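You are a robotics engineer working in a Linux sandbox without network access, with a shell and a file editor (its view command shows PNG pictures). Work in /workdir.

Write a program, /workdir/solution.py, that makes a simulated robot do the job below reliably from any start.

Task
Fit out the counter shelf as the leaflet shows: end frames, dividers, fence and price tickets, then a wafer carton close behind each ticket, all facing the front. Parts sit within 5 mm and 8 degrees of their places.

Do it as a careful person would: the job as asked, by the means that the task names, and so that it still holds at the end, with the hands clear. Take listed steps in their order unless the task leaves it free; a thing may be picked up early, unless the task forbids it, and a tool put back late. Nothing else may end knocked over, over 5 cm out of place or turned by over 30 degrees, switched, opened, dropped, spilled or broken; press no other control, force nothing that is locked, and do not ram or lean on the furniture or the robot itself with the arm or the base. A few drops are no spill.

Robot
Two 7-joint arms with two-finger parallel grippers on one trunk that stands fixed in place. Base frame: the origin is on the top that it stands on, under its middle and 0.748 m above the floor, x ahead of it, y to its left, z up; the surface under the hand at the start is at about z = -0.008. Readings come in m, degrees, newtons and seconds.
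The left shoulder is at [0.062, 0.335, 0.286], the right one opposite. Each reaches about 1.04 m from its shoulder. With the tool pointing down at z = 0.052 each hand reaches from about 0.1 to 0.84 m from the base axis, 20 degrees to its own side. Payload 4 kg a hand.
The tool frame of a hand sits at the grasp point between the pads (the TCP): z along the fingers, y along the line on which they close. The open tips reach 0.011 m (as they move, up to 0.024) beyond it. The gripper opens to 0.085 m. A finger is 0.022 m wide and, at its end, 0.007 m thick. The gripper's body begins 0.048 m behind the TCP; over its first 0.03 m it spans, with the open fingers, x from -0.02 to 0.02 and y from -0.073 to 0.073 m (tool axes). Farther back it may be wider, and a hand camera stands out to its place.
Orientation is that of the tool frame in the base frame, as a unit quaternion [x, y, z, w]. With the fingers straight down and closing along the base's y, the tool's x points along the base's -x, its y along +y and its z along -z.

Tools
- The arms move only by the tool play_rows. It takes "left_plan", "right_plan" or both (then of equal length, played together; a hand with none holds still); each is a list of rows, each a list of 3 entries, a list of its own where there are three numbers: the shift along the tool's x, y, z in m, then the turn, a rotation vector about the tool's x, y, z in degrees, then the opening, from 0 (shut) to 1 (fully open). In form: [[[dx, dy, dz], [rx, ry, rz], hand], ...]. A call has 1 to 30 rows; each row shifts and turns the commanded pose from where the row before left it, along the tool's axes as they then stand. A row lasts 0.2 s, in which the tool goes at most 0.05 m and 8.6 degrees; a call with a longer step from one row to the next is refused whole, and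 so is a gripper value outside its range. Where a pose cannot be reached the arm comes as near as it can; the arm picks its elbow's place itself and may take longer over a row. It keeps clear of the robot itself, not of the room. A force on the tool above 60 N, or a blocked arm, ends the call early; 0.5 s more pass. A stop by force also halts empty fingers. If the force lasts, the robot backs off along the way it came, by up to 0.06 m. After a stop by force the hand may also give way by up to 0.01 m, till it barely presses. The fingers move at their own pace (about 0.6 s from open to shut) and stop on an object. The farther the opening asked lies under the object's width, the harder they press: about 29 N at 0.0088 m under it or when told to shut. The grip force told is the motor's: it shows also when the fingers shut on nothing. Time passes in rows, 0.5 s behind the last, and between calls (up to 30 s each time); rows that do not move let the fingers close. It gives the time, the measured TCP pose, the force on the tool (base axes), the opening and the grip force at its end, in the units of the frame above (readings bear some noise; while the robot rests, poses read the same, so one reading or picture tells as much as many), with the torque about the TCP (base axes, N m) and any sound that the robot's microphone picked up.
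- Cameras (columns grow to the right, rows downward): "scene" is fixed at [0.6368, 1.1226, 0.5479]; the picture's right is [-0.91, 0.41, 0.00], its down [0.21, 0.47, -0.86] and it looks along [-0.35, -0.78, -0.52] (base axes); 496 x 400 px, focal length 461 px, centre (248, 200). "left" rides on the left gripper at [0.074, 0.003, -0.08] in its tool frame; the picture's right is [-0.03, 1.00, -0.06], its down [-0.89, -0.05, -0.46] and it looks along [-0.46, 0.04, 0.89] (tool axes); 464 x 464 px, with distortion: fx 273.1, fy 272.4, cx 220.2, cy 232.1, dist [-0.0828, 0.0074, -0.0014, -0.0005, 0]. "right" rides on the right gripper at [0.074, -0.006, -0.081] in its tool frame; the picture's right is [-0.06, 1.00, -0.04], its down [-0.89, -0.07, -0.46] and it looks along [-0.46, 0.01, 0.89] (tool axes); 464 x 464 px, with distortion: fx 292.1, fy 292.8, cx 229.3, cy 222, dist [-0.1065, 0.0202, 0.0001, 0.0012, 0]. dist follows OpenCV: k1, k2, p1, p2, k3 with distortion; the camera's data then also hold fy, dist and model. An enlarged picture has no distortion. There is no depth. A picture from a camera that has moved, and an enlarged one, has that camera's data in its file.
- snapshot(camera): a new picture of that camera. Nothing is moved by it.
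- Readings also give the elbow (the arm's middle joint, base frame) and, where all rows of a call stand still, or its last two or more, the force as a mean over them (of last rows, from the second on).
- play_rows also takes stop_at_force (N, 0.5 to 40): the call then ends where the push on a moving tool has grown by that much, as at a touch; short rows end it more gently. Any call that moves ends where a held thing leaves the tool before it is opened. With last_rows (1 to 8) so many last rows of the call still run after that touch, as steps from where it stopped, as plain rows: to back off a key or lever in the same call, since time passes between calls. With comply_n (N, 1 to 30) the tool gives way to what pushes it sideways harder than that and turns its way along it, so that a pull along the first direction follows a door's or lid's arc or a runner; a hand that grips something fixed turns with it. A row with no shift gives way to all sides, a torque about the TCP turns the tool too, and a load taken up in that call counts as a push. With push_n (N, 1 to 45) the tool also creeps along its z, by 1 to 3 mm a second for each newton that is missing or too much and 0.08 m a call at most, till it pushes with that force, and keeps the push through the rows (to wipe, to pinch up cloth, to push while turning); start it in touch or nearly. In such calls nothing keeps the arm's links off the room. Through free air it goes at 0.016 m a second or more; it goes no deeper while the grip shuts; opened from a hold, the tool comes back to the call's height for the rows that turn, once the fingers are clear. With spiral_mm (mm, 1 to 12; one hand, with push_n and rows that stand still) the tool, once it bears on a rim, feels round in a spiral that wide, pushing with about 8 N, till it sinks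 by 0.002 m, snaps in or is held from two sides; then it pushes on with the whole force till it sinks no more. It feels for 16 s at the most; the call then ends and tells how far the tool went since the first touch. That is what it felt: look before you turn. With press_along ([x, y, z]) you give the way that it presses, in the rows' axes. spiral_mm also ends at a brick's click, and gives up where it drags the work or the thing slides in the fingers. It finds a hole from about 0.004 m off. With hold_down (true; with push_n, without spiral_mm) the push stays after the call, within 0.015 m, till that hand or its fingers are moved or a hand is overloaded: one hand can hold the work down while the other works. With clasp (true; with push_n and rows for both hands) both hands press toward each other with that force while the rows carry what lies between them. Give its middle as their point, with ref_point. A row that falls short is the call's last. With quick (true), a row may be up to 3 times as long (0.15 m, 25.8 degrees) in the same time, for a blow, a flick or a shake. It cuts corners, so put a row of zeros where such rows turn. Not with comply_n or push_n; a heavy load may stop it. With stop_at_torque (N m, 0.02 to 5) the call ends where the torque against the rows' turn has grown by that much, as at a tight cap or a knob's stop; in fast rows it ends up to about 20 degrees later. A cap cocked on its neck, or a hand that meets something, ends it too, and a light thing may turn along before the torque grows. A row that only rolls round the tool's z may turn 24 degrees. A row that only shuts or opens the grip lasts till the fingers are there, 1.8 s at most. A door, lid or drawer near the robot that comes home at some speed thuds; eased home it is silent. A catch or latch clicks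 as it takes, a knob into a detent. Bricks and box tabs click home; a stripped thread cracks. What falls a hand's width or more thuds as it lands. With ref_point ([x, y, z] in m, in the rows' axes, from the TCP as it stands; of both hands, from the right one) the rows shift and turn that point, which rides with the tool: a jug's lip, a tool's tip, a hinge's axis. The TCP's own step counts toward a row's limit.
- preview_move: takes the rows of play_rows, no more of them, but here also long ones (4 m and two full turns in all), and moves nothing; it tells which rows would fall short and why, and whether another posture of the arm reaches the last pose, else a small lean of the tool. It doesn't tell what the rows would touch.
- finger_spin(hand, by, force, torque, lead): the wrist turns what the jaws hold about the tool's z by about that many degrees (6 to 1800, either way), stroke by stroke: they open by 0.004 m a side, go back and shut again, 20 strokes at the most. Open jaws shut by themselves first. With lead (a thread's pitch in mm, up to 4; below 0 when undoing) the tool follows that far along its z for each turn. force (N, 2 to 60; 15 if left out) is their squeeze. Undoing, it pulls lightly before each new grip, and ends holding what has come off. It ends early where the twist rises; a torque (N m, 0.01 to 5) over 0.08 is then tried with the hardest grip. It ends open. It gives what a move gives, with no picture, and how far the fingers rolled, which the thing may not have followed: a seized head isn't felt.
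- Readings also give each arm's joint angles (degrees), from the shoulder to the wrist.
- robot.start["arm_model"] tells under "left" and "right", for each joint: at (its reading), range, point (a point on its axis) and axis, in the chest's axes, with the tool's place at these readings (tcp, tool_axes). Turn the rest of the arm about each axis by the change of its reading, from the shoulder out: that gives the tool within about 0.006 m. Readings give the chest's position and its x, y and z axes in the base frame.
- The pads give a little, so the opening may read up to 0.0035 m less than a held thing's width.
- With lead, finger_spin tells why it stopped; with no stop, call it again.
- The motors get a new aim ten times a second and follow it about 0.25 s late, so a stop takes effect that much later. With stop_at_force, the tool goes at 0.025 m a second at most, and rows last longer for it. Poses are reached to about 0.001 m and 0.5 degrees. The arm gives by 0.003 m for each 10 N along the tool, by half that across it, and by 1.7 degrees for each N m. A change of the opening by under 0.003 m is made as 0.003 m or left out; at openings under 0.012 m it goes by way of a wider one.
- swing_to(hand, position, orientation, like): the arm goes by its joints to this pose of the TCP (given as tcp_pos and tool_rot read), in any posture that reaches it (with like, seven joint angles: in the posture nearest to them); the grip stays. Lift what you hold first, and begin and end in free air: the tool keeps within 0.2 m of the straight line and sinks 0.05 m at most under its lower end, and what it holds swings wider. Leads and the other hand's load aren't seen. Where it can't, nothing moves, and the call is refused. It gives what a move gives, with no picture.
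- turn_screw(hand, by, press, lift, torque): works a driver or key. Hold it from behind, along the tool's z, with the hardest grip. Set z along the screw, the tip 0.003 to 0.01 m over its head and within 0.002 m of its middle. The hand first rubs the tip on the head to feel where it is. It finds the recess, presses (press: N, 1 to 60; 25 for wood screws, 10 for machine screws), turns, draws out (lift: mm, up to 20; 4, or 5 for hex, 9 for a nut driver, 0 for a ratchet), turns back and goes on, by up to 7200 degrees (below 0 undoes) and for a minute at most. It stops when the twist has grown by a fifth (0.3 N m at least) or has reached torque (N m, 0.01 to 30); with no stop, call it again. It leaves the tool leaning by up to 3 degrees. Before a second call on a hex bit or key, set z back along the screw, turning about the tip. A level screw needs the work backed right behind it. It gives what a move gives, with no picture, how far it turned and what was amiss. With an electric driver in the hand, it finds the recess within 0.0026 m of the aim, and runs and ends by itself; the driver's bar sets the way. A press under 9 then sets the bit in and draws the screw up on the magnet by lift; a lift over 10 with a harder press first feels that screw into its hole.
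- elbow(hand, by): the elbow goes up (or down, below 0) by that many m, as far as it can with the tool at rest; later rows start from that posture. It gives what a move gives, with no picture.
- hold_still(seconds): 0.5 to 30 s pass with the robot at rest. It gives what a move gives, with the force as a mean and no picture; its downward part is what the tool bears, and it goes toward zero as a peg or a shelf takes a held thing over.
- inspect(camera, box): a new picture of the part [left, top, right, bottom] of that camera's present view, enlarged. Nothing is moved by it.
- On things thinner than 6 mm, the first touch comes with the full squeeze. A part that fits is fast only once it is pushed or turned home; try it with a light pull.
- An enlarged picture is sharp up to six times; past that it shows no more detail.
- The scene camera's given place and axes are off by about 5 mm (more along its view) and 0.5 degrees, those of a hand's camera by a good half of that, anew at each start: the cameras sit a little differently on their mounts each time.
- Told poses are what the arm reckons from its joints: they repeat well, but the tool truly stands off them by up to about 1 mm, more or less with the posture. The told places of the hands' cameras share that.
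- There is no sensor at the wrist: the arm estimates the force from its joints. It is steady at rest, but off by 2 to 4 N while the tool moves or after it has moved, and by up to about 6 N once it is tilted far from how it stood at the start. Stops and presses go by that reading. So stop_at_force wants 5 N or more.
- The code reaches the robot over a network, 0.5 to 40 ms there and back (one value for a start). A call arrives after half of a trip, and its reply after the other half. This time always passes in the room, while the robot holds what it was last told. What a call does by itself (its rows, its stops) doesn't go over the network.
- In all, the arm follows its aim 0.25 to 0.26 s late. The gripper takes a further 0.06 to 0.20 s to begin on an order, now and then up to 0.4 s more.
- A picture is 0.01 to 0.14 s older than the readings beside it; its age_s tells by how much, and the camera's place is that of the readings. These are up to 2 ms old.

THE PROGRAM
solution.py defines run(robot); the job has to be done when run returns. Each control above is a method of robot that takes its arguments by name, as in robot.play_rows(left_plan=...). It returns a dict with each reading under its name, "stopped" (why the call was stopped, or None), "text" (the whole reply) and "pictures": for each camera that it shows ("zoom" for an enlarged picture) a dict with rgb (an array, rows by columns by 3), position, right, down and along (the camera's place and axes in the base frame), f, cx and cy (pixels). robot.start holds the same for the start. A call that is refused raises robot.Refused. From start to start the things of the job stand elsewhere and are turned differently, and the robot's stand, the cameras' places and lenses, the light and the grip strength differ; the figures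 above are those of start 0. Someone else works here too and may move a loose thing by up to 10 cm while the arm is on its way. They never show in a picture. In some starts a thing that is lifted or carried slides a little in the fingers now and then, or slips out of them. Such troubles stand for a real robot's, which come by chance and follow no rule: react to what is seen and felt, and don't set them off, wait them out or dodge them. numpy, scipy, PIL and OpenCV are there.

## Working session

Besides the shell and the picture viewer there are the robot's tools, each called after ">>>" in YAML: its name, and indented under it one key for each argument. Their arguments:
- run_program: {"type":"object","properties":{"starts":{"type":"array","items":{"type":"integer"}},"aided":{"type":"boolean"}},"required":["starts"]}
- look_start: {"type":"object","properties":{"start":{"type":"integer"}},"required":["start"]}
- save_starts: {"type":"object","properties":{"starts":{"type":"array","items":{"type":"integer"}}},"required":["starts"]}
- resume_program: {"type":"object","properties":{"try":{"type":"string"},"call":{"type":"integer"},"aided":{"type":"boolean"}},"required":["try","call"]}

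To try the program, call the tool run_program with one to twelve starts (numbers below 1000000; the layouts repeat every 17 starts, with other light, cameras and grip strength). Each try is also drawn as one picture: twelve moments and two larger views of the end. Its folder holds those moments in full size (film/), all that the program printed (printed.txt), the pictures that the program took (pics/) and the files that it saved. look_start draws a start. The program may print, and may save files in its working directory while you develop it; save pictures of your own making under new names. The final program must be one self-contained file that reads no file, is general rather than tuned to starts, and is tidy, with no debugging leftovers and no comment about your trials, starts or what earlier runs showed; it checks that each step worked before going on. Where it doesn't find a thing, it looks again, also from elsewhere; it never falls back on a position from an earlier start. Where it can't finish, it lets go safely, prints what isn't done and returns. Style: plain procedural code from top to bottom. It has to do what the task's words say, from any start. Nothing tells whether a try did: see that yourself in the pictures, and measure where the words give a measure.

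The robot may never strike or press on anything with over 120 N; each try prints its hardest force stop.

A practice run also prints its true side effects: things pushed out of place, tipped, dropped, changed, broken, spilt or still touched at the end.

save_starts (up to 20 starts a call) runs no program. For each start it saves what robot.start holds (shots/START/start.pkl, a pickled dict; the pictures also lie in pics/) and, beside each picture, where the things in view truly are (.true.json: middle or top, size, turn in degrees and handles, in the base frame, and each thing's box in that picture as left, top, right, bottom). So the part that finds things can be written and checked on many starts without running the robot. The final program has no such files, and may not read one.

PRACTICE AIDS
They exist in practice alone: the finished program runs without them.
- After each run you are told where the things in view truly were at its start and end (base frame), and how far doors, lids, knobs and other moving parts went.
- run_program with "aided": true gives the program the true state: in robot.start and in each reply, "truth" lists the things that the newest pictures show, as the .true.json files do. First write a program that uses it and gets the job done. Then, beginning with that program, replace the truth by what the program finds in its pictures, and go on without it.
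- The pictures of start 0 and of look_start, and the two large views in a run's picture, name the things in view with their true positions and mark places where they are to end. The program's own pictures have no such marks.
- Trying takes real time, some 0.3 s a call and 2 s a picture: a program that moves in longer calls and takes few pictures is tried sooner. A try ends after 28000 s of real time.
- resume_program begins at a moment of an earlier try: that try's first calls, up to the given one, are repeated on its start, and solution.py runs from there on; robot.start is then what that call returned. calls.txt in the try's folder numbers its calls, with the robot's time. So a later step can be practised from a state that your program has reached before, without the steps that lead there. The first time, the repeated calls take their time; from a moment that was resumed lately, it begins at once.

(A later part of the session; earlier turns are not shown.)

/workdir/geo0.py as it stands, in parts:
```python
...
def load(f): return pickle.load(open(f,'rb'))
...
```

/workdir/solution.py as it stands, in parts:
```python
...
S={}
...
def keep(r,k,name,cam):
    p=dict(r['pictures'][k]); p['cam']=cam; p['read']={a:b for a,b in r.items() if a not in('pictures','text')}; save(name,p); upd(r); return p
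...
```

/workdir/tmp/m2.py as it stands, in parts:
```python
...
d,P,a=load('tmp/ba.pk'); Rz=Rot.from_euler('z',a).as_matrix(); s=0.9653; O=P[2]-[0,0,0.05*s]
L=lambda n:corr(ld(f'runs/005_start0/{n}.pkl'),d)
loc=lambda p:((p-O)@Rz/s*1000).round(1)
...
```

```bash
mkdir -p /workdir/src; cd /workdir/src; cat > p1_base.py <<'E'
"""Fit out the counter shelf in the leaflet's order: end frames, dividers, tickets, fence, cartons.

Lengths are in metres and angles in degrees. A pose is a 4 x 4 matrix in the base frame. The frame
of a part has its origin under the middle of its foot, x along it, -y to its front and z up.
"""
import itertools

import cv2
import numpy as np
from scipy.ndimage import gaussian_filter1d, map_coordinates, maximum_filter
from scipy.optimize import least_squares, linear_sum_assignment
from scipy.spatial.transform import Rotation

# The kit at its nominal size; the true size is measured on the shelf. The shelf's origin lies on
# the counter under its middle front socket.
COLOURS = ("red", "yellow", "green", "purple")  # left to right, as on the leaflet
LANES = (-0.117, -0.039, 0.039, 0.117)
RAILS = (-0.156, -0.078, 0.0, 0.078, 0.156)
SOCKETS = np.array([(x, y, 0.05) for y in (0.0, 0.1) for x in RAILS]
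                   + [(-0.148, -0.024, 0.05), (0.148, -0.024, 0.05)])
RIM_INNER, RIM_OUTER = 0.0044, 0.0068
SIZE = {"end frame": (0.104, 0.004, 0.102), "divider": (0.104, 0.004, 0.062),
        "fence": (0.3, 0.004, 0.059), "ticket": (0.06, 0.003, 0.05), "carton": (0.06, 0.03, 0.125)}
BARS = {"end frame": (0.024, 0.0493, 0.0747), "divider": (0.024, 0.042), "fence": (0.024, 0.0405)}
SUPPLY_FLOOR, SUPPLY_TOP = 0.004, 0.02

# The robot.
HANDS = ("left", "right")
SHOULDER = {"left": np.array([0.06, 0.33, 0.286]), "right": np.array([0.06, -0.33, 0.286])}
WRIST_BEHIND_TCP = 0.3095
FULL_OPENING = 0.085

world = {}


class Trouble(Exception):
    """A step did not work out."""


# ---------------------------------------------------------------- geometry

def shift(x=0.0, y=0.0, z=0.0):
    pose = np.eye(4)
    pose[:3, 3] = x, y, z
    return pose


def turn(axis, degrees):
    i, j = {"x": (1, 2), "y": (2, 0), "z": (0, 1)}[axis]
    c, s = np.cos(np.radians(degrees)), np.sin(np.radians(degrees))
    pose = np.eye(4)
    pose[i, i], pose[i, j], pose[j, i], pose[j, j] = c, -s, s, c
    return pose


def nudge(six):
    """The pose made of a shift and a rotation vector (in radians)."""
    pose = shift(*six[:3])
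    pose[:3, :3] = cv2.Rodrigues(np.array(six[3:6], float))[0]
    return pose


def inverse(pose):
    return np.linalg.inv(pose)


def carry(pose, points):
    return np.asarray(points, float) @ pose[:3, :3].T + pose[:3, 3]


def rotation_vector(pose):
    return np.degrees(Rotation.from_matrix(pose[:3, :3]).as_rotvec())


def yaw_of(pose):
    return np.degrees(np.arctan2(pose[1, 0], pose[0, 0]))


def wrapped(degrees):
    return (degrees + 180) % 360 - 180


def length(vectors):
    return np.linalg.norm(vectors, axis=-1)


def unit(vectors):
    return vectors / np.maximum(length(vectors), 1e-12)[..., None]


def scaled(x=0.0, y=0.0, z=0.0):
    """A shift given in the kit's nominal measures."""
    return shift(*world["scale"] * np.array([x, y, z]))


def size_of(kind):
    return world["scale"] * np.array(SIZE[kind])


def corners(size, floor=0.0):
    """The corners of a box that stands on its frame's origin, from the height floor up."""
    return np.array([(x * size[0], y * size[1], z)
                     for z in (floor, size[2]) for x in (-0.5, 0.5) for y in (-0.5, 0.5)])


def hand_pose(x, y, z, heading, tilt=0.0, lean=0.0):
    """Fingers down, the camera's side toward heading; tilt leans the wrist to that side."""
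    return shift(x, y, z) @ turn("z", heading) @ turn("x", 180 + lean) @ turn("y", -tilt)


def hand_numbers(pose):
    """The arguments of hand_pose that give this pose."""
    heading = np.arctan2(pose[0, 1], -pose[1, 1])
    tilt = np.arctan2(-pose[2, 0], -pose[2, 2])
    return np.r_[pose[:3, 3], np.degrees([heading, tilt, np.arcsin(-pose[2, 1])])]


def tip_reach(opening):
    """How far the finger tips stand beyond the TCP at this opening."""
    return np.sqrt(0.0572 ** 2 - (opening / 2 - 0.005) ** 2) - 0.033


def hand_prisms(opening):
    """The hand as convex prisms in the tool frame, each given by its two end faces."""
    pad, tip = opening / 2, tip_reach(opening)
    knuckle_y = np.interp(opening, (0, 0.0425), (0.0625, 0.069))
    knuckle_z = np.interp(opening, (0, FULL_OPENING), (-0.066, -0.088))
    finger = [(pad, tip), (pad + 0.007, tip), (pad + 0.012, tip - 0.009),
              (pad + 0.013, tip - 0.038), (pad, tip - 0.038)]
    link = [(pad, tip - 0.038), (pad + 0.015, tip - 0.038), (0.02, -0.08), (0.006, -0.08)]
    knuckle = [(pad + 0.013, tip - 0.038), (pad + 0.029, tip - 0.043), (knuckle_y, knuckle_z + 0.003),
               (knuckle_y, knuckle_z - 0.007), (0.035, -0.094), (0.02, -0.08)]
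    prisms = [np.array([[(x, side * y, z) for y, z in outline] for x in (-half, half)])
              for outline, half in ((finger, 0.011), (link, 0.0195), (knuckle, 0.0135))
              for side in (-1, 1)]
    for x0, x1, y, z0, z1 in ((-0.016, 0.016, 0.042, -0.048, -0.095), (-0.053, -0.03, 0.018, -0.08, -0.12),
                              (0.064, 0.098, 0.02, -0.076, -0.115), (0.03, 0.08, 0.046, -0.138, -0.168)):
        prisms.append(np.array([[(x, -y, z0), (x, y, z0), (x, y, z1), (x, -y, z1)] for x in (x0, x1)]))
    around = np.linspace(0, 2 * np.pi, 12, endpoint=False)
    prisms.append(np.array([[(0.039 * np.cos(a), 0.039 * np.sin(a), z) for a in around]
                            for z in (-0.095, -0.35)]))
    return prisms


# ---------------------------------------------------------------- moving

def read(reply):
    world["readings"].update(reply)
    return reply


def tool_pose(hand):
    pose = shift(*world["readings"][hand + "_tcp_pos"])
    pose[:3, :3] = Rotation.from_quat(world["readings"][hand + "_tool_rot"]).as_matrix()
    return pose


def grip_width(hand):
    return world["readings"][hand + "_grip_width"]


def force_on(hand):
    return np.array(world["readings"][hand + "_contact_force"])


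def rest(seconds=0.5):
    read(world["robot"].hold_still(seconds=seconds))


def bearing(hand, numbers):
    """The direction from the shoulder to the wrist, seen from above."""
    offset = carry(hand_pose(*numbers), (0, 0, -WRIST_BEHIND_TCP / 2)) - SHOULDER[hand]
    return np.degrees(np.arctan2(offset[1], offset[0]))


def steps_through(hand, poses, step=0.04, swing=7.5):
    """Poses a row apart from the present aim on, turning the way that the last joint allows."""
    here = hand_numbers(world["aim"][hand])
    twist = world["readings"][hand + "_joint angles"][6] * (1 if hand == "right" else -1)
    twist += wrapped(here[3] - bearing(hand, here) - twist)
    steps = []
    for pose in poses:
        there = hand_numbers(pose)
        sweep = wrapped(bearing(hand, there) - bearing(hand, here))
        change = wrapped(there[3] - here[3])
        if abs(change) > 25 and abs(twist + change - sweep) > 180:
            change -= 360 * np.sign(twist + change - sweep)
        twist += change - sweep
        there[3] = here[3] + change
        count = int(np.ceil(max(length(there[:3] - here[:3]) / step,
                                length(there[3:] - here[3:]) / swing, 1)))
        steps += [hand_pose(*numbers) for numbers in np.linspace(here, there, count + 1)[1:]]
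        here = there
    return steps


def rows_for(hand, steps):
    moves = [inverse(a) @ b for a, b in zip([world["aim"][hand]] + steps, steps)]
    opening = float(np.clip(world["opening"][hand] / FULL_OPENING, 0, 1))
    return [[m[:3, 3].tolist(), rotation_vector(m).tolist(), opening] for m in moves]


def in_reach(hand, poses):
    rows = rows_for(hand, steps_through(hand, poses, step=1.0, swing=50))
    return "fall short" not in world["robot"].preview_move(**{hand + "_plan": rows})["text"]


def play(hand, poses, step=0.04, **options):
    """Lead the hand through the poses. Returns None, or why it did not get there."""
    steps = steps_through(hand, poses, step)
    for first in range(0, len(steps), 30):
        batch = steps[first:first + 30]
        reply = read(world["robot"].play_rows(**{hand + "_plan": rows_for(hand, batch)}, **options))
        miss = inverse(batch[-1]) @ tool_pose(hand)
        short = "out of reach" in reply["text"] and (length(miss[:3, 3]) > 0.002
                                                     or length(rotation_vector(miss)) > 1)
        if reply["stopped"] or short:
            world["aim"][hand] = tool_pose(hand)
            return reply["stopped"] or "out of reach"
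        world["aim"][hand] = batch[-1]
    return None


def move(hand, *poses, step=0.04):
    why = play(hand, poses, step)
    if why:
        raise Trouble(f"the {hand} hand did not arrive ({why})")


def set_opening(hand, opening):
    world["opening"][hand] = opening
    move(hand, world["aim"][hand], world["aim"][hand])

E
cat > p2_vision.py <<'E'

# ---------------------------------------------------------------- pictures

def view_from(picture, hand):
    told = np.eye(4)
    told[:3] = np.column_stack([picture[key] for key in ("right", "down", "along", "position")])
    return {"rgb": picture["rgb"], "hand": hand, "told": told, "maps": {},
            "focal": np.array([picture["f"], picture.get("fy", picture["f"])]),
            "centre": np.array([picture["cx"], picture["cy"]]) - 0.5,
            "dist": picture.get("dist"),
            "hands": [(tool_pose(h), grip_width(h)) for h in HANDS]}


def camera_pose(view):
    return view["told"] @ world["mount error"][view["hand"]]


def project(view, points):
    """Pixel places (column, row) of points given in the base frame."""
    local = carry(inverse(camera_pose(view)), points)
    flat = local[..., :2] / np.maximum(local[..., 2:], 1e-3)
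    if view["dist"] is not None:
        k1, k2, p1, p2, k3 = view["dist"]
        x, y = np.moveaxis(np.clip(flat, -1.6, 1.6), -1, 0)
        r2 = np.minimum(x * x + y * y, 2.5)
        flat = flat * (1 + r2 * (k1 + r2 * (k2 + r2 * k3)))[..., None] + np.stack(
            [2 * p1 * x * y + p2 * (r2 + 2 * x * x), 2 * p2 * x * y + p1 * (r2 + 2 * y * y)], -1)
    return flat * view["focal"] + view["centre"]


def look(hand, points=None):
    """A picture from this hand's camera, enlarged round the points if there are any."""
    if points is not None:
        lens = dict(world["lens"][hand], told=tool_pose(hand) @ world["mount"][hand])
        side = lens["rgb"].shape[0]
        pixels = np.clip(project(lens, points), 0, side)
        half = max(np.ptp(pixels, axis=0).max() / 2 + 12, side / 12)
        if half < 0.42 * side:
            middle = np.clip((pixels.min(0) + pixels.max(0)) / 2, half, side - half)
            box = [int(round(v)) for v in (*(middle - half), *(middle + half))]
            return view_from(world["robot"].inspect(camera=hand, box=box)["pictures"]["zoom"], hand)
    return view_from(world["robot"].snapshot(camera=hand)["pictures"][hand], hand)


def viewpoint(target, distance, heading, tilt=0.0):
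    """The hand pose from which the camera sees the target clear of the fingers."""
    return hand_pose(*target, heading, tilt) @ shift(-0.074, 0, 0.08) @ shift(*distance * np.array([0.24, 0, -0.97]))


def look_from(hand, pose, points=None):
    move(hand, pose)
    rest()
    return look(hand, points)


def sample(image, pixels):
    return map_coordinates(image, [pixels[..., 1], pixels[..., 0]], order=1, mode="nearest")


def fill_hull(mask, pixels):
    hull = cv2.convexHull(np.round(np.clip(pixels, -2e4, 2e4) * 8).astype(np.int32))
    cv2.fillConvexPoly(mask, hull, 1, shift=3)


def picture_map(view, name):
    """One figure for each pixel: its brightness, its likeness to a colour, or whether a hand hides it."""
    if name not in view["maps"]:
        r, g, b = np.moveaxis(view["rgb"].astype(np.float32), -1, 0)
        if name == "hidden":
            image = np.zeros(r.shape, np.uint8)
            for pose, opening in view["hands"]:
                for prism in hand_prisms(opening):
                    points = carry(pose, prism.reshape(-1, 3))
                    if carry(inverse(camera_pose(view)), points)[:, 2].min() > 0.004:
                        fill_hull(image, project(view, points))
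            image = cv2.dilate(image, np.ones((3, 3), np.uint8), iterations=int(view["focal"][0] / 55))
            image[:2] = image[-2:] = image[:, :2] = image[:, -2:] = 1
        elif name == "bright":
            image = (r + g + b) / 3
        elif name == "black":
            top = np.maximum(np.maximum(r, g), b)
            image = 1 - np.minimum(top / np.percentile(top, 85), 0.75) / 0.75
        else:
            excess = {"red": r - np.maximum(g, b) - np.maximum(g - b, 0), "yellow": np.minimum(r, g) - b,
                      "green": g - np.maximum(r, b), "purple": 1.5 * (np.minimum(b, 1.5 * r) - g)}[name]
            image = np.maximum(excess / (np.maximum(np.maximum(r, g), b) + 15), 0)
        view["maps"][name] = image.astype(np.float32)
    return view["maps"][name]


def flatten(view, name, middle, half, step):
    """A map of the picture laid onto the level square round middle; columns along x, rows along y."""
    ticks = np.arange(-round(half / step), round(half / step) + 1) * step
    x, y = np.meshgrid(ticks, ticks)
    points = np.stack([x, y, 0 * x], -1) + middle
    return sample(picture_map(view, name), project(view, points)), points


def looked_at(view, height):
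    """Where the middle of the picture's free part meets a level plane."""
    camera = camera_pose(view)
    ray = camera[:3, :3] @ np.r_[(np.array([0.5, 0.4]) * view["rgb"].shape[0] - view["centre"]) / view["focal"], 1]
    return camera[:3, 3] + ray * (height - camera[2, 3]) / ray[2]


# ---------------------------------------------------------------- finding the shelf

def rim_likeness(image, step):
    """How much each place of a flattened picture looks like the bright rim of a socket."""
    inner, outer = world["scale"] * RIM_INNER, world["scale"] * RIM_OUTER
    ticks = np.arange(-round(0.009 / step), round(0.009 / step) + 1) * step
    radius = np.hypot(*np.meshgrid(ticks, ticks))
    disc = (radius < outer + 0.002).astype(np.float32)
    disc /= disc.sum()
    rim = np.clip((radius - inner) / 0.001 + 0.5, 0, 1) * np.clip((outer - radius) / 0.001 + 0.5, 0, 1)
    rim -= (rim * disc).sum()
    spread = cv2.filter2D(image ** 2, -1, disc) - cv2.filter2D(image, -1, disc) ** 2
    return cv2.filter2D(image, -1, rim * disc) / np.sqrt((np.abs(spread) + 9) * (rim ** 2 * disc).sum())


def guess_shelf(view):
    """Pose and scale of the shelf from the pattern of its sockets in one picture, or None."""
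    height = world["counter"] + SOCKETS[0, 2] * world["scale"]
    image, points = flatten(view, "bright", looked_at(view, height), 0.36, 0.001)
    likeness = rim_likeness(image, 0.001)
    peaks = (likeness == maximum_filter(likeness, 11)) & (likeness > 0.35)
    rims = (points[peaks] @ (1, 1j, 0))[np.argsort(-likeness[peaks])[:60]]
    pattern = SOCKETS @ (1, 1j, 0)
    most, best = 8, None
    for a, b in itertools.permutations(rims, 2):
        factor = (b - a) / (pattern[2] - pattern[0])
        if 0.82 < abs(factor) < 1.18:
            for first in (0, 1, 2, 5, 6, 7):
                gaps = np.abs((a + factor * (pattern - pattern[first]))[:, None] - rims)
                hit = gaps.min(1) < 0.005
                if hit.sum() > most and hit[10:].any():
                    most, best = hit.sum(), np.polyfit(pattern[hit], rims[gaps.argmin(1)[hit]], 1)
    if best is None:
        return None
    factor, origin = best
    return shift(origin.real, origin.imag, world["counter"]) @ turn("z", np.angle(factor, deg=True)), abs(factor)


def find_rims(view, search):
    """The numbers and pixel places of the sockets seen within search of where they should be."""
    angles = np.linspace(0, 2 * np.pi, 48, endpoint=False)
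    spokes = np.column_stack([np.cos(angles), np.sin(angles), 0 * angles])
    numbers, pixels = [], []
    for number, middle in enumerate(carry(world["shelf"], world["scale"] * SOCKETS)):
        if sample(picture_map(view, "hidden"), project(view, middle + 0.008 * spokes)).any():
            continue
        image, points = flatten(view, "bright", middle, search + 0.009, 0.0003)
        likeness = rim_likeness(image, 0.0003)[30:-30, 30:-30]
        if likeness.max() < 0.55:
            continue
        middle = points[30:-30, 30:-30].reshape(-1, 3)[likeness.argmax()]
        offset = 0
        for radius, sign in ((RIM_INNER, 1), (RIM_OUTER, -1)):
            radii = radius * world["scale"] + np.linspace(-0.001, 0.001, 41)
            profiles = sample(picture_map(view, "bright"), project(view, middle + radii[:, None, None] * spokes))
            slopes = sign * gaussian_filter1d(profiles, 5, axis=0, order=1, mode="nearest")
            offset = offset + radii[slopes.argmax(0)] @ spokes / len(spokes)
        numbers.append(number)
        pixels.append(project(view, middle + offset))
    return np.array(numbers, int), np.reshape(pixels, (-1, 2))


def rim_misses(sightings):
    """How far, in millimetres, the sighted sockets lie from where the shelf's pose puts them."""
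    misses = []
    for view, numbers, pixels in sightings:
        points = carry(world["shelf"], world["scale"] * SOCKETS[numbers])
        distance = length(points - view["told"][:3, 3])[:, None]
        misses.append(1000 * (project(view, points) - pixels) * distance / view["focal"])
    return np.concatenate(misses).ravel()


def calibrate(hand, views, measure_kit):
    """Fit the camera's seat on its mount together with the shelf's pose. Returns the mean miss in mm."""
    for search in (0.011, 0.003):
        sightings = [(view, *find_rims(view, search)) for view in views]
        if sum(len(numbers) >= 4 for _, numbers, _ in sightings) < 4:
            return np.inf
        shelf, scale = world["shelf"], world["scale"]
        stiffness = np.array([40] * 3 + [25] * 3 + ([0] * 5 if measure_kit else [100, 100, 400, 50, 1e4]))

        def misses(x):
            world["mount error"][hand] = nudge(x)
            world["shelf"] = shelf @ nudge([*x[6:9], 0, 0, x[9]])
            world["scale"] = scale + x[10]
            return np.r_[rim_misses(sightings), stiffness * x]

        misses(least_squares(misses, np.zeros(11), loss="soft_l1", f_scale=0.3, x_scale=1e-3).x)
    return np.abs(rim_misses(sightings)).mean()

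E
cat > dev.py <<'E'

# ---- development wrapper
import pickle as _pk, time as _tm, traceback as _tb
np.set_printoptions(precision=4,suppress=True,linewidth=170)
_n=[0]
_look=look
def look(hand,points=None):
    v=_look(hand,points); _n[0]+=1
    w={k:x for k,x in world.items() if k not in('robot','lens','readings','memo')}
    _pk.dump((dict(v,maps={}),w),open('v%03d.pk'%_n[0],'wb')); v['n']=_n[0]
    return v
def log(*a): print('[%5.1f v%d]'%(world['readings']['time'],_n[0]),*a)
E
cat > x1.py <<'E'
def begin(robot):
    world.clear()
    world.update({"robot": robot, "readings": dict(robot.start), "scale": 1.0, "counter": -0.005,
                  "mount error": {hand: np.eye(4) for hand in HANDS}})
    world["aim"] = {hand: tool_pose(hand) for hand in HANDS}
    world["opening"] = {hand: FULL_OPENING for hand in HANDS}
    world["lens"] = {hand: look(hand) for hand in HANDS}
    world["mount"] = {hand: inverse(tool_pose(hand)) @ world["lens"][hand]["told"] for hand in HANDS}
def run(robot):
    begin(robot); t0=_tm.time()
    for h in HANDS:
        p=world['aim'][h].copy(); p[2,3]=max(p[2,3],0.34); move(h,p)
    move('right',hand_pose(0.2,-0.05,0.34,180))
    v=look_from('left',hand_pose(0.34,0.36,0.32,135))
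    world['shelf'],world['scale']=guess_shelf(v)
    log('guess',world['shelf'][:3,3],yaw_of(world['shelf']),world['scale'])
    def lf(h,p,pts=None):
        v=look_from(h,p,pts); log(h,world['readings'][h+'_joint angles'],world['readings'][h+'_elbow']); return v
    yaw=yaw_of(world['shelf']); S=carry(world['shelf'],world['scale']*SOCKETS); mid=S.mean(0)
    vs=[v]+[lf('left',viewpoint(mid,0.33,yaw+a,t),S) for a,t in((270,-15),(180,28),(180,-5),(90,5))]
    e=calibrate('left',vs,True); world['counter']=world['shelf'][2,3]
    log('cal',e,world['shelf'][:3,3],yaw_of(world['shelf']),world['scale'],world['mount error']['left'][:3,3]*1000,rotation_vector(world['mount error']['left']))
    B=carry(world['shelf']@scaled(-0.3,0.03,0.03),(0,0,0))
    lf('left',viewpoint(B,0.38,yaw+180,10))
    lf('left',viewpoint(B,0.38,yaw+270,15))
    move('left',hand_pose(0.45,0.58,0.33,45))
    mid=S[[3,4,8,9]].mean(0); keep=world['shelf']
    vs=[lf('right',viewpoint(mid,0.33,yaw+a,t),S[[2,3,4,7,8,9,11]]) for a,t in((-10,25),(270,0),(170,-15),(90,10))]
    e=calibrate('right',vs,False)
    log('cal',e,(world['shelf'][:3,3]-keep[:3,3])*1000,yaw_of(world['shelf']),world['scale'],world['mount error']['right'][:3,3]*1000,rotation_vector(world['mount error']['right']))
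    T=np.array([0.12,0.15,0.06]); P=T+corners((0.2,0.2,0.04))
    lf('right',viewpoint(T,0.34,-45,15),P)
    lf('right',viewpoint(T+[0.02,-0.02,0],0.34,45,0),P)
    lf('right',viewpoint(T,0.34,178,15),P)
    log('real',_tm.time()-t0)
E
cat p1_base.py p2_vision.py dev.py x1.py > ../solution.py
```

```text
(no output)
```

>>> run_program:
  starts: [0,7]

```text
start 0: the program ran to its end; ended at 62 s after 48 calls; force stops 0; side effects: none; picture: runs/007_start0/film.png
truly, at the start (base frame, m): counter shelf middle [0.319, 0.304, 0.066], turned -134.0 degrees; wire fence middle [0.542, 0.602, 0.024], turned -40.0 degrees; tall end frame middle [0.57, 0.453, 0.045], turned -130.0 degrees; tall end frame middle [0.526, 0.49, 0.045], turned -130.0 degrees; low wire divider middle [0.48, 0.53, 0.026], turned -130.0 degrees; low wire divider middle [0.435, 0.568, 0.026], turned -130.0 degrees; low wire divider middle [0.391, 0.605, 0.026], turned -130.0 degrees; raspberry wafer carton middle [0.073, 0.087, 0.056], turned 48.0 degrees; yellow price ticket middle [0.085, 0.194, 0.02], turned 48.0 degrees; honey wafer carton middle [0.119, 0.045, 0.056], turned 48.0 degrees; green price ticket middle [0.027, 0.129, 0.02], turned 48.0 degrees; pandan wafer carton middle [0.178, 0.109, 0.056], turned -132.0 degrees; purple price ticket middle [0.053, 0.223, 0.02], turned 48.0 degrees; taro wafer carton middle [0.131, 0.151, 0.056], turned -133.0 degrees; counter shelf leaflet middle [0.561, 0.068, 0.125], turned -147.0 degrees; drilled block middle [0.496, 0.548, 0.001], turned -130.0 degrees
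truly, at the end (base frame, m): counter shelf middle [0.319, 0.304, 0.066], turned -134.0 degrees; wire fence middle [0.542, 0.602, 0.024], turned -40.0 degrees; tall end frame middle [0.57, 0.453, 0.045], turned -130.0 degrees; tall end frame middle [0.526, 0.49, 0.045], turned -130.0 degrees; low wire divider middle [0.48, 0.53, 0.026], turned -130.0 degrees; low wire divider middle [0.435, 0.568, 0.026], turned -130.0 degrees; low wire divider middle [0.391, 0.605, 0.026], turned -130.0 degrees; red price ticket middle [-0.005, 0.159, 0.02], turned 48.0 degrees; raspberry wafer carton middle [0.073, 0.087, 0.056], turned 48.0 degrees; yellow price ticket middle [0.085, 0.194, 0.02], turned 48.0 degrees; honey wafer carton middle [0.119, 0.045, 0.056], turned 48.0 degrees; green price ticket middle [0.027, 0.129, 0.02], turned 48.0 degrees; pandan wafer carton middle [0.178, 0.109, 0.056], turned -132.0 degrees; purple price ticket middle [0.053, 0.223, 0.02], turned 48.0 degrees; taro wafer carton middle [0.131, 0.151, 0.056], turned -133.0 degrees; delivery insert middle [0.091, 0.129, 0.002], turned -132.0 degrees
[  6.8 v3] guess [ 0.2974  0.3255 -0.005 ] -134.48414918515218 0.9450829672466828
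[  9.2 v4] left [44.4, 13.4, 31.5, 101.0, 1.0, 80.5, -148.6] [0.1359, 0.2639, 0.694]
[ 13.7 v5] left [-9.6, 26.9, 15.2, 89.4, -16.4, 91.1, -17.4] [0.2479, 0.367, 0.6599]
[ 16.6 v6] left [9.1, -7.2, -4.1, 118.1, 3.9, 66.4, -60.2] [0.0077, 0.344, 0.7031]
[ 20.8 v7] left [12.8, 2.3, 0.5, 109.6, 2.9, 72.6, 31.4] [0.0771, 0.332, 0.7062]
[ 20.8 v7] cal 0.18320931941602667 [ 0.2957  0.3254 -0.0075] -134.21549481929353 0.9616427337507669 [-0.6534 -0.2778 -2.7939] [ 0.2158  0.1438 -0.2397]
[ 25.7 v8] left [-18.0, 44.1, 23.7, 44.2, -18.2, 103.7, -11.6] [0.3379, 0.4261, 0.5859]
[ 29.9 v9] left [-12.6, 23.7, 43.9, 86.4, -31.3, 80.0, -74.5] [0.2269, 0.375, 0.6689]
[ 36.7 v10] right [78.0, 18.8, -15.6, 100.0, 33.5, 52.2, 104.7] [0.0931, -0.1999, 0.6849]
[ 41.4 v11] right [69.3, 39.2, -3.4, 54.5, 2.4, 86.2, 63.4] [0.159, -0.0839, 0.6121]
[ 45.8 v12] right [93.7, 24.3, 21.0, 84.4, 1.1, 60.9, -40.4] [0.0542, -0.1549, 0.6681]
[ 50.0 v13] right [77.2, 35.2, 32.1, 67.3, -28.3, 81.8, -90.6] [0.12, -0.0919, 0.628]
[ 50.0 v13] cal 0.10716967406243949 [-0.139   0.5089 -1.2952] -134.12535057188765 0.9616426816707666 [-1.9319 -0.4499  3.6681] [-0.1579  0.2186 -0.1963]
[ 52.6 v14] right [90.8, 15.9, 33.2, 93.6, -24.8, 70.9, -96.1] [0.0649, -0.212, 0.69]
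[ 56.8 v15] right [89.6, 22.9, 15.6, 77.4, -6.2, 80.5, -29.1] [0.0669, -0.1649, 0.6731]
[ 62.0 v16] right [93.4, 26.9, -11.8, 75.4, 19.8, 82.9, 70.6] [0.0541, -0.1409, 0.6619]
[ 62.0 v16] real 48.90024948120117

start 7: the program ran to its end; ended at 62 s after 48 calls; force stops 0; side effects: none; picture: runs/007_start7/film.png
truly, at the start (base frame, m): counter shelf middle [0.383, 0.273, 0.071], turned -133.0 degrees; wire fence middle [0.631, 0.541, 0.028], turned -34.0 degrees; tall end frame middle [0.677, 0.392, 0.05], turned -124.0 degrees; tall end frame middle [0.627, 0.425, 0.05], turned -124.0 degrees; low wire divider middle [0.575, 0.46, 0.03], turned -124.0 degrees; low wire divider middle [0.526, 0.493, 0.03], turned -124.0 degrees; low wire divider middle [0.477, 0.527, 0.03], turned -124.0 degrees; red price ticket middle [0.067, 0.23, 0.024], turned 43.0 degrees; raspberry wafer carton middle [0.076, 0.089, 0.061], turned 43.0 degrees; yellow price ticket middle [0.032, 0.136, 0.024], turned 43.0 degrees; honey wafer carton middle [0.141, 0.15, 0.061], turned 43.0 degrees; green price ticket middle [0.002, 0.169, 0.024], turned 43.0 degrees; pandan wafer carton middle [0.12, 0.042, 0.061], turned 43.0 degrees; purple price ticket middle [0.097, 0.197, 0.024], turned 43.0 degrees; taro wafer carton middle [0.185, 0.103, 0.061], turned -135.0 degrees; counter shelf leaflet middle [0.567, 0.005, 0.128], turned -156.0 degrees
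truly, at the end (base frame, m): counter shelf middle [0.383, 0.273, 0.071], turned -133.0 degrees; wire fence middle [0.631, 0.541, 0.028], turned -34.0 degrees; tall end frame middle [0.677, 0.392, 0.05], turned -124.0 degrees; tall end frame middle [0.627, 0.425, 0.05], turned -124.0 degrees; low wire divider middle [0.575, 0.46, 0.03], turned -124.0 degrees; low wire divider middle [0.526, 0.493, 0.03], turned -124.0 degrees; low wire divider middle [0.477, 0.527, 0.03], turned -124.0 degrees; red price ticket middle [0.067, 0.23, 0.024], turned 43.0 degrees; raspberry wafer carton middle [0.076, 0.089, 0.061], turned 43.0 degrees; yellow price ticket middle [0.032, 0.136, 0.024], turned 43.0 degrees; honey wafer carton middle [0.141, 0.15, 0.061], turned 43.0 degrees; green price ticket middle [0.002, 0.169, 0.024], turned 43.0 degrees; pandan wafer carton middle [0.12, 0.042, 0.061], turned 43.0 degrees; purple price ticket middle [0.097, 0.197, 0.024], turned 43.0 degrees; taro wafer carton middle [0.185, 0.103, 0.061], turned -135.0 degrees; delivery insert middle [0.099, 0.131, 0.005], turned -137.0 degrees
[  6.7 v3] guess [ 0.3579  0.2964 -0.005 ] -133.46029264453537 0.9802778451707274
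[ 10.2 v4] left [23.3, 21.1, 5.3, 87.8, 4.5, 84.7, -155.6] [0.2021, 0.275, 0.678]
[ 15.4 v5] left [-21.4, 33.5, -11.3, 77.9, -9.9, 92.0, -34.4] [0.273, 0.4192, 0.637]
[ 18.1 v6] left [-0.2, 2.6, -17.5, 108.9, 5.6, 66.3, -65.8] [0.0768, 0.336, 0.706]
[ 22.2 v7] left [-4.5, 12.3, -23.3, 98.6, 7.0, 74.7, 22.8] [0.1459, 0.343, 0.6969]
[ 22.2 v7] cal 0.13382062959176086 [ 0.36    0.2949 -0.0053] -133.05738727231065 0.9895386408503591 [ 0.4274  0.1201 -2.3436] [-0.2402  0.0637 -0.3509]
[ 27.1 v8] left [-23.1, 58.0, -6.6, 13.7, 1.3, 117.2, -26.6] [0.3861, 0.4751, 0.5099]
[ 31.3 v9] left [-31.4, 25.2, 5.9, 77.6, -18.0, 75.2, -95.4] [0.2108, 0.4278, 0.6661]
[ 37.2 v10] right [68.5, 14.5, -14.3, 105.3, 29.9, 46.2, 116.6] [0.1031, -0.2348, 0.694]
[ 41.2 v11] right [63.2, 38.0, -1.7, 56.5, 1.3, 85.7, 72.0] [0.1811, -0.1022, 0.6181]
[ 45.5 v12] right [86.3, 21.8, 21.9, 88.2, -0.6, 58.4, -29.8] [0.0759, -0.1722, 0.6762]
[ 49.5 v13] right [70.2, 36.6, 33.5, 65.0, -29.0, 84.9, -82.4] [0.1521, -0.0939, 0.6219]
[ 49.5 v13] cal 0.1097539247653026 [ 0.3415 -0.4825  0.0972] -133.43252064089896 0.9895386194594067 [ 1.7924 -1.5718 -1.5054] [ 0.1168 -0.1149 -0.0659]
[ 52.5 v14] right [91.1, 16.0, 33.6, 93.4, -24.6, 71.1, -96.1] [0.064, -0.2099, 0.689]
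[ 56.7 v15] right [89.5, 23.1, 15.7, 77.4, -6.1, 80.5, -28.9] [0.067, -0.164, 0.672]
[ 61.9 v16] right [93.6, 27.0, -11.6, 75.1, 19.8, 83.2, 70.7] [0.0541, -0.1398, 0.6612]
[ 61.9 v16] real 47.70803880691528
```

```bash
cd /workdir; ls runs
```

```text
002_start0
003_start0
004_start0
005_start0
006_start0
007_start0
007_start7
```

```bash
cd /workdir; cat > off.py <<'E'
import glob,pickle,sys,time
for f in sorted(glob.glob('/workdir/src/p[0-9]_*.py')): exec(compile(open(f).read(),f,'exec'))
np.set_printoptions(precision=4,suppress=True,linewidth=170)
def ldv(run,n,setw=True):
    v,w=pickle.load(open(glob.glob(f'/workdir/runs/{run}/v{n:03d}.pk')[0],'rb'))
    if setw: world.clear(); world.update(w); world['memo']={}
    return v
def draw(v,polys,k=2,im=None,col=(0,255,255),hid=False):
    if im is None:
        im=v['rgb'][:,:,::-1].copy()
        if hid: im[picture_map(v,'hidden')>0,0]=150
        im=cv2.resize(im,None,fx=k,fy=k,interpolation=cv2.INTER_CUBIC)
    for P in polys:
        uv=(project(v,np.atleast_2d(P))+0.5)*k-0.5
        if len(uv)==1: cv2.circle(im,tuple(np.round(uv[0]*16).astype(int)),16,col,-1,cv2.LINE_AA,4)
        else: cv2.polylines(im,[np.round(uv*16).astype(np.int32)],False,col,1,cv2.LINE_AA,4)
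    return im
def mont(ims,cols,f='/workdir/tmp/a.png'):
    h=max(i.shape[0] for i in ims);w=max(i.shape[1] for i in ims); W=np.zeros((h*((len(ims)+cols-1)//cols),w*cols,3),np.uint8)
    for k,i in enumerate(ims):
        if i.ndim==2: i=np.dstack([np.clip(i*255,0,255).astype(np.uint8)]*3)
        W[h*(k//cols):h*(k//cols)+i.shape[0],w*(k%cols):w*(k%cols)+i.shape[1]]=i
    cv2.imwrite(f,W)
E
cat > tmp/c1.py <<'E'
exec(open('/workdir/off.py').read())
vs=[ldv('007_start0',n) for n in range(3,8)]
def rep(vs):
    e=calibrate('left',vs,True); print(e,world['shelf'][:3,3],yaw_of(world['shelf']),world['scale'],world['mount error']['left'][:3,3]*1000,rotation_vector(world['mount error']['left']))
    for v in vs:
        s=(v,*find_rims(v,0.003)); m=rim_misses([s]).reshape(-1,2); print(len(m),m.mean(0),m.std(0))
rep(vs)
old=[]
for n in ['s0','s1','s2','s3','p0','p1','p2']:
    world['readings']=pickle.load(open(f'runs/005_start0/{n}_read.pk','rb'))
    old+=[view_from(pickle.load(open(f'runs/005_start0/{n}.pkl','rb')),'left')]
rep(old); rep(vs+old)
for v in vs+old: print((inverse(v['hands'][0][0])@v['told'])[:3,3])
mont([draw(v,[],1,hid=True) for v in vs[:3]]+[draw(ldv('007_start0',n),[],1,hid=True) for n in (8,9,14,15,16)],4)
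E
python3 tmp/c1.py
```

```text
0.18320931941602667 [ 0.2957  0.3254 -0.0075] -134.21549481929353 0.9616427337507669 [-0.6534 -0.2778 -2.7939] [ 0.2158  0.1438 -0.2397]
11 [-0.032  -0.0301] [0.0866 0.175 ]
12 [ 0.1369 -0.0266] [0.1271 0.037 ]
12 [-0.5737  0.0139] [0.1216 0.149 ]
12 [0.3447 0.1013] [0.0457 0.0711]
10 [-0.0775 -0.1167] [0.091  0.1803]
0.09698878130348569 [ 0.2956  0.3257 -0.0079] -134.6764750446044 0.9647964386525263 [ 0.0953 -0.9139 -3.8585] [ 0.0803 -0.0775  0.1439]
12 [ 0.02   -0.0037] [0.101 0.069]
11 [-0.0208 -0.0212] [0.0512 0.0917]
11 [0.0264 0.0302] [0.1545 0.101 ]
10 [-0.0223  0.0321] [0.1296 0.1045]
4 [ 0.0208 -0.0351] [0.078  0.0333]
6 [ 0.1977 -0.0006] [0.1089 0.0572]
4 [-0.4269 -0.0456] [0.0379 0.1017]
0.17654061298394683 [ 0.2957  0.3257 -0.0078] -134.57496961463616 0.9641295935276535 [-0.3951 -0.7592 -3.6277] [0.0983 0.0222 0.0813]
11 [0.1478 0.1435] [0.1131 0.1501]
12 [ 0.1057 -0.0432] [0.1052 0.0488]
12 [-0.6604  0.077 ] [0.1072 0.29  ]
12 [0.2791 0.2431] [0.061  0.0284]
10 [0.0285 0.024 ] [0.116  0.1324]
12 [-0.0931 -0.153 ] [0.132  0.0966]
11 [-0.0197 -0.1574] [0.0509 0.0645]
11 [ 0.0019 -0.0038] [0.1495 0.1032]
10 [-0.1051 -0.0293] [0.172  0.1207]
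4 [-0.0527 -0.1679] [0.0243 0.0343]
6 [0.2695 0.0225] [0.0844 0.0631]
4 [-0.4161  0.0345] [0.0379 0.1044]
[ 0.0734  0.0033 -0.0802]
[ 0.0736  0.0034 -0.0801]
[ 0.0734  0.0032 -0.0799]
[ 0.0735  0.0034 -0.08  ]
[ 0.0735  0.0034 -0.0802]
[ 0.0736  0.0033 -0.0802]
[ 0.0733  0.0035 -0.08  ]
[ 0.0733  0.0033 -0.0802]
[ 0.0735  0.0035 -0.08  ]
[ 0.0732  0.0036 -0.0802]
[ 0.0733  0.0036 -0.0797]
[ 0.0736  0.0036 -0.0798]
```

View /workdir/tmp/a.png

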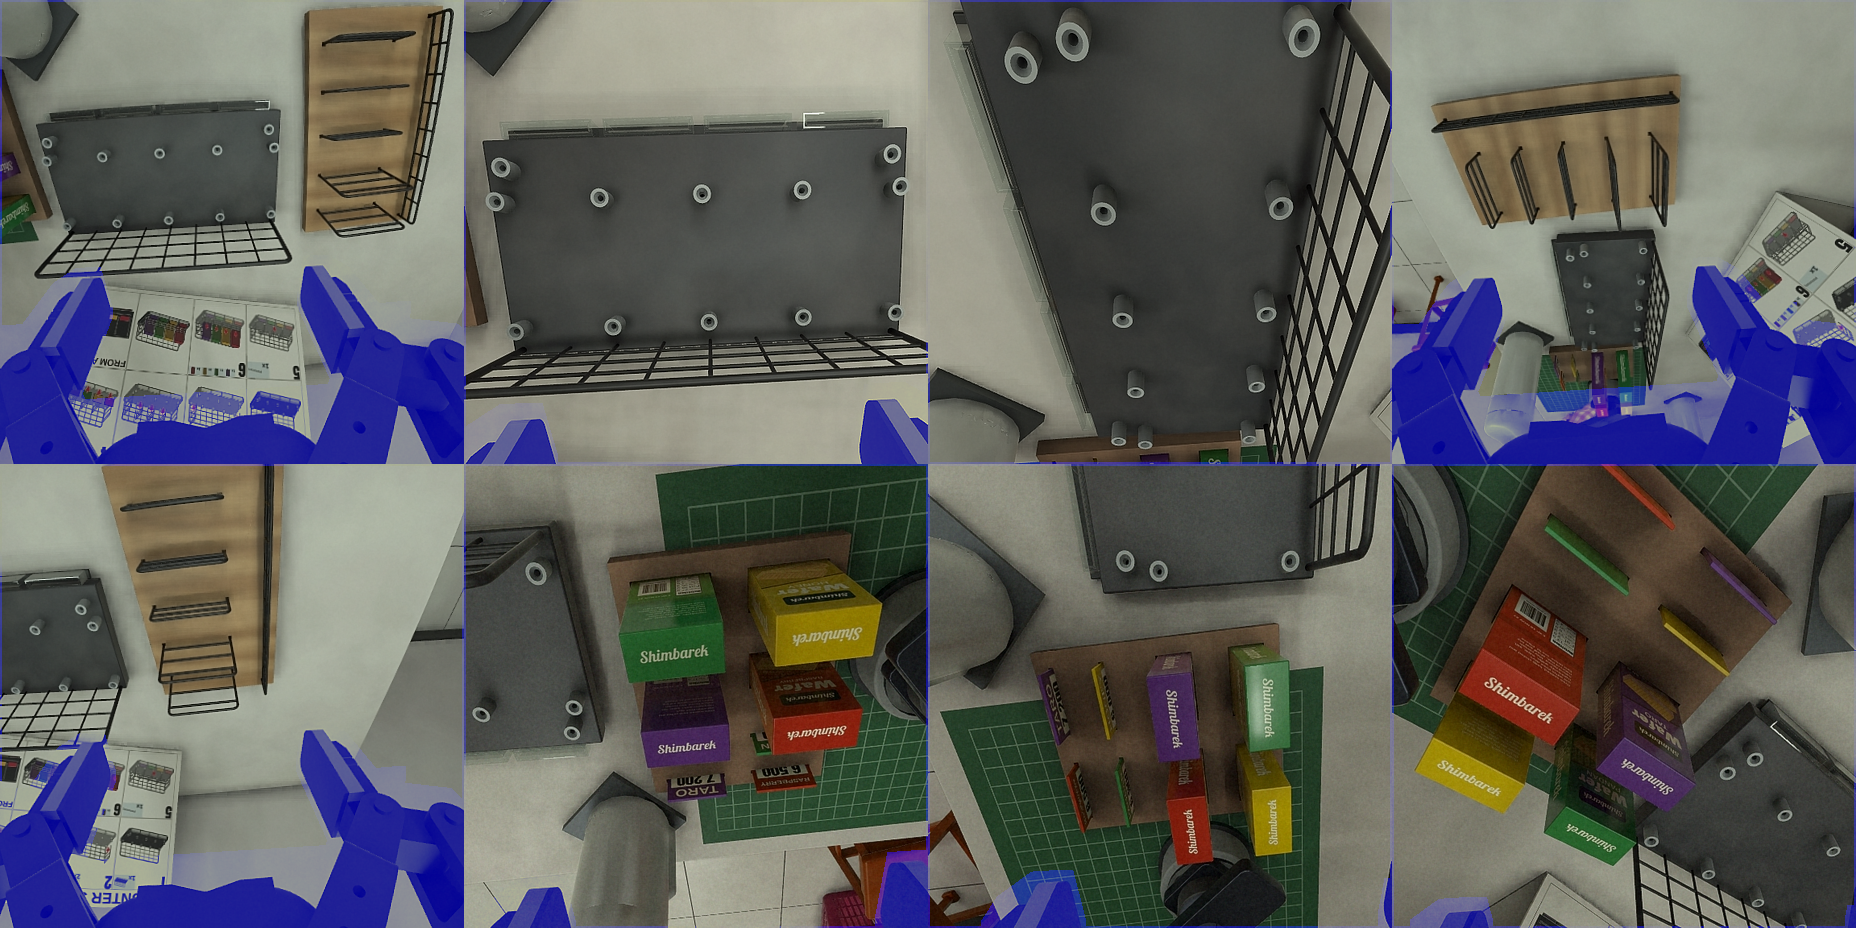

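```bash
cd /workdir; python3 - <<'E'
s=open('src/p2_vision.py').read()
i=s.index('def rim_misses')
s=s[:i]+'''def rim_misses(view, numbers, pixels, shelf):
    """How far, in millimetres, the sighted sockets lie from those of a shelf at this pose."""
    points = carry(shelf, world["scale"] * SOCKETS[numbers])
    distance = length(points - view["told"][:3, 3])[:, None]
    return (1000 * (project(view, points) - pixels) * distance / view["focal"]).ravel()


def calibrate(hand, views, measure_kit):
    """Fit the camera's seat on its mount together with the shelf's pose. Returns the mean miss in mm.

    The arm's own error at each picture is fitted as well, and held small.
    """
    stiffness = np.r_[[20] * 3, [12] * 3, [0] * 5 if measure_kit else [50, 50, 120, 30, 1e4],
                      np.tile([170] * 3 + [50] * 3, len(views))]
    for search in (0.011, 0.003):
        sightings = [(view, *find_rims(view, search)) for view in views]
        if sum(len(numbers) >= 4 for _, numbers, _ in sightings) < 4:
            return np.inf
        shelf, scale = world["shelf"], world["scale"]

        def misses(x):
            world["mount error"][hand] = nudge(x)
            world["shelf"] = shelf @ nudge([*x[6:9], 0, 0, x[9]])
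            world["scale"] = scale + x[10]
            return np.concatenate([stiffness * x] + [
                rim_misses(*sighting, world["shelf"] @ nudge(arm_error))
                for sighting, arm_error in zip(sightings, x[11:].reshape(-1, 6))])

        best = least_squares(misses, np.zeros(len(stiffness)), loss="soft_l1", f_scale=0.2, x_scale=1e-3).x
        miss = np.abs(misses(best)).mean()
    return miss

'''
open('src/p2_vision.py','w').write(s)
s=open('tmp/c1.py').read()
s=s[:s.index('    for v in vs:')]+s[s.index('old=[]'):s.index('for v in vs+old')]+'''
vs=[ldv('007_start7',n) for n in range(3,8)]; rep(vs)
'''
open('tmp/c1.py','w').write(s)
s=open('src/dev.py').read()
s=s.replace("def log(*a): print('[%5.1f v%d]'%(world['readings']['time'],_n[0]),*a)","""def log(*a):
    with open('log.txt','a') as f: print('[%5.1f v%d]'%(world['readings']['time'],_n[0]),*a,file=f)""")
open('src/dev.py','w').write(s)
E
time python3 tmp/c1.py
```

```text
0.04463257257172313 [ 0.2957  0.3257 -0.008 ] -134.6698216014011 0.96377168610688 [-0.101  -0.8818 -3.3283] [ 0.1107 -0.0519  0.1446]
0.0467119234402169 [ 0.2957  0.3256 -0.0076] -134.5160164242055 0.9632489220507742 [-0.311  -0.8111 -3.4267] [0.0932 0.0154 0.0157]
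0.03208175281469117 [ 0.36    0.295  -0.0054] -133.39141846434126 0.9904649610710345 [ 0.6503 -0.2064 -2.5347] [-0.309  -0.0037 -0.0287]
real	0m5.141s
user	0m7.653s
sys	0m0.127s
```

```bash
cd /workdir/src; sed -i "s/lf('left',viewpoint(B,0.38,yaw+180,10))/lf('left',viewpoint(B,0.33,yaw+180,-10))/; s/viewpoint(B,0.38,yaw+270,15)/viewpoint(B,0.34,yaw+270,12)/; s/(180,28),(180,-5)/(180,20),(180,-10)/" x1.py; cat p1_base.py p2_vision.py dev.py x1.py > ../solution.py
```

```text
(no output)
```

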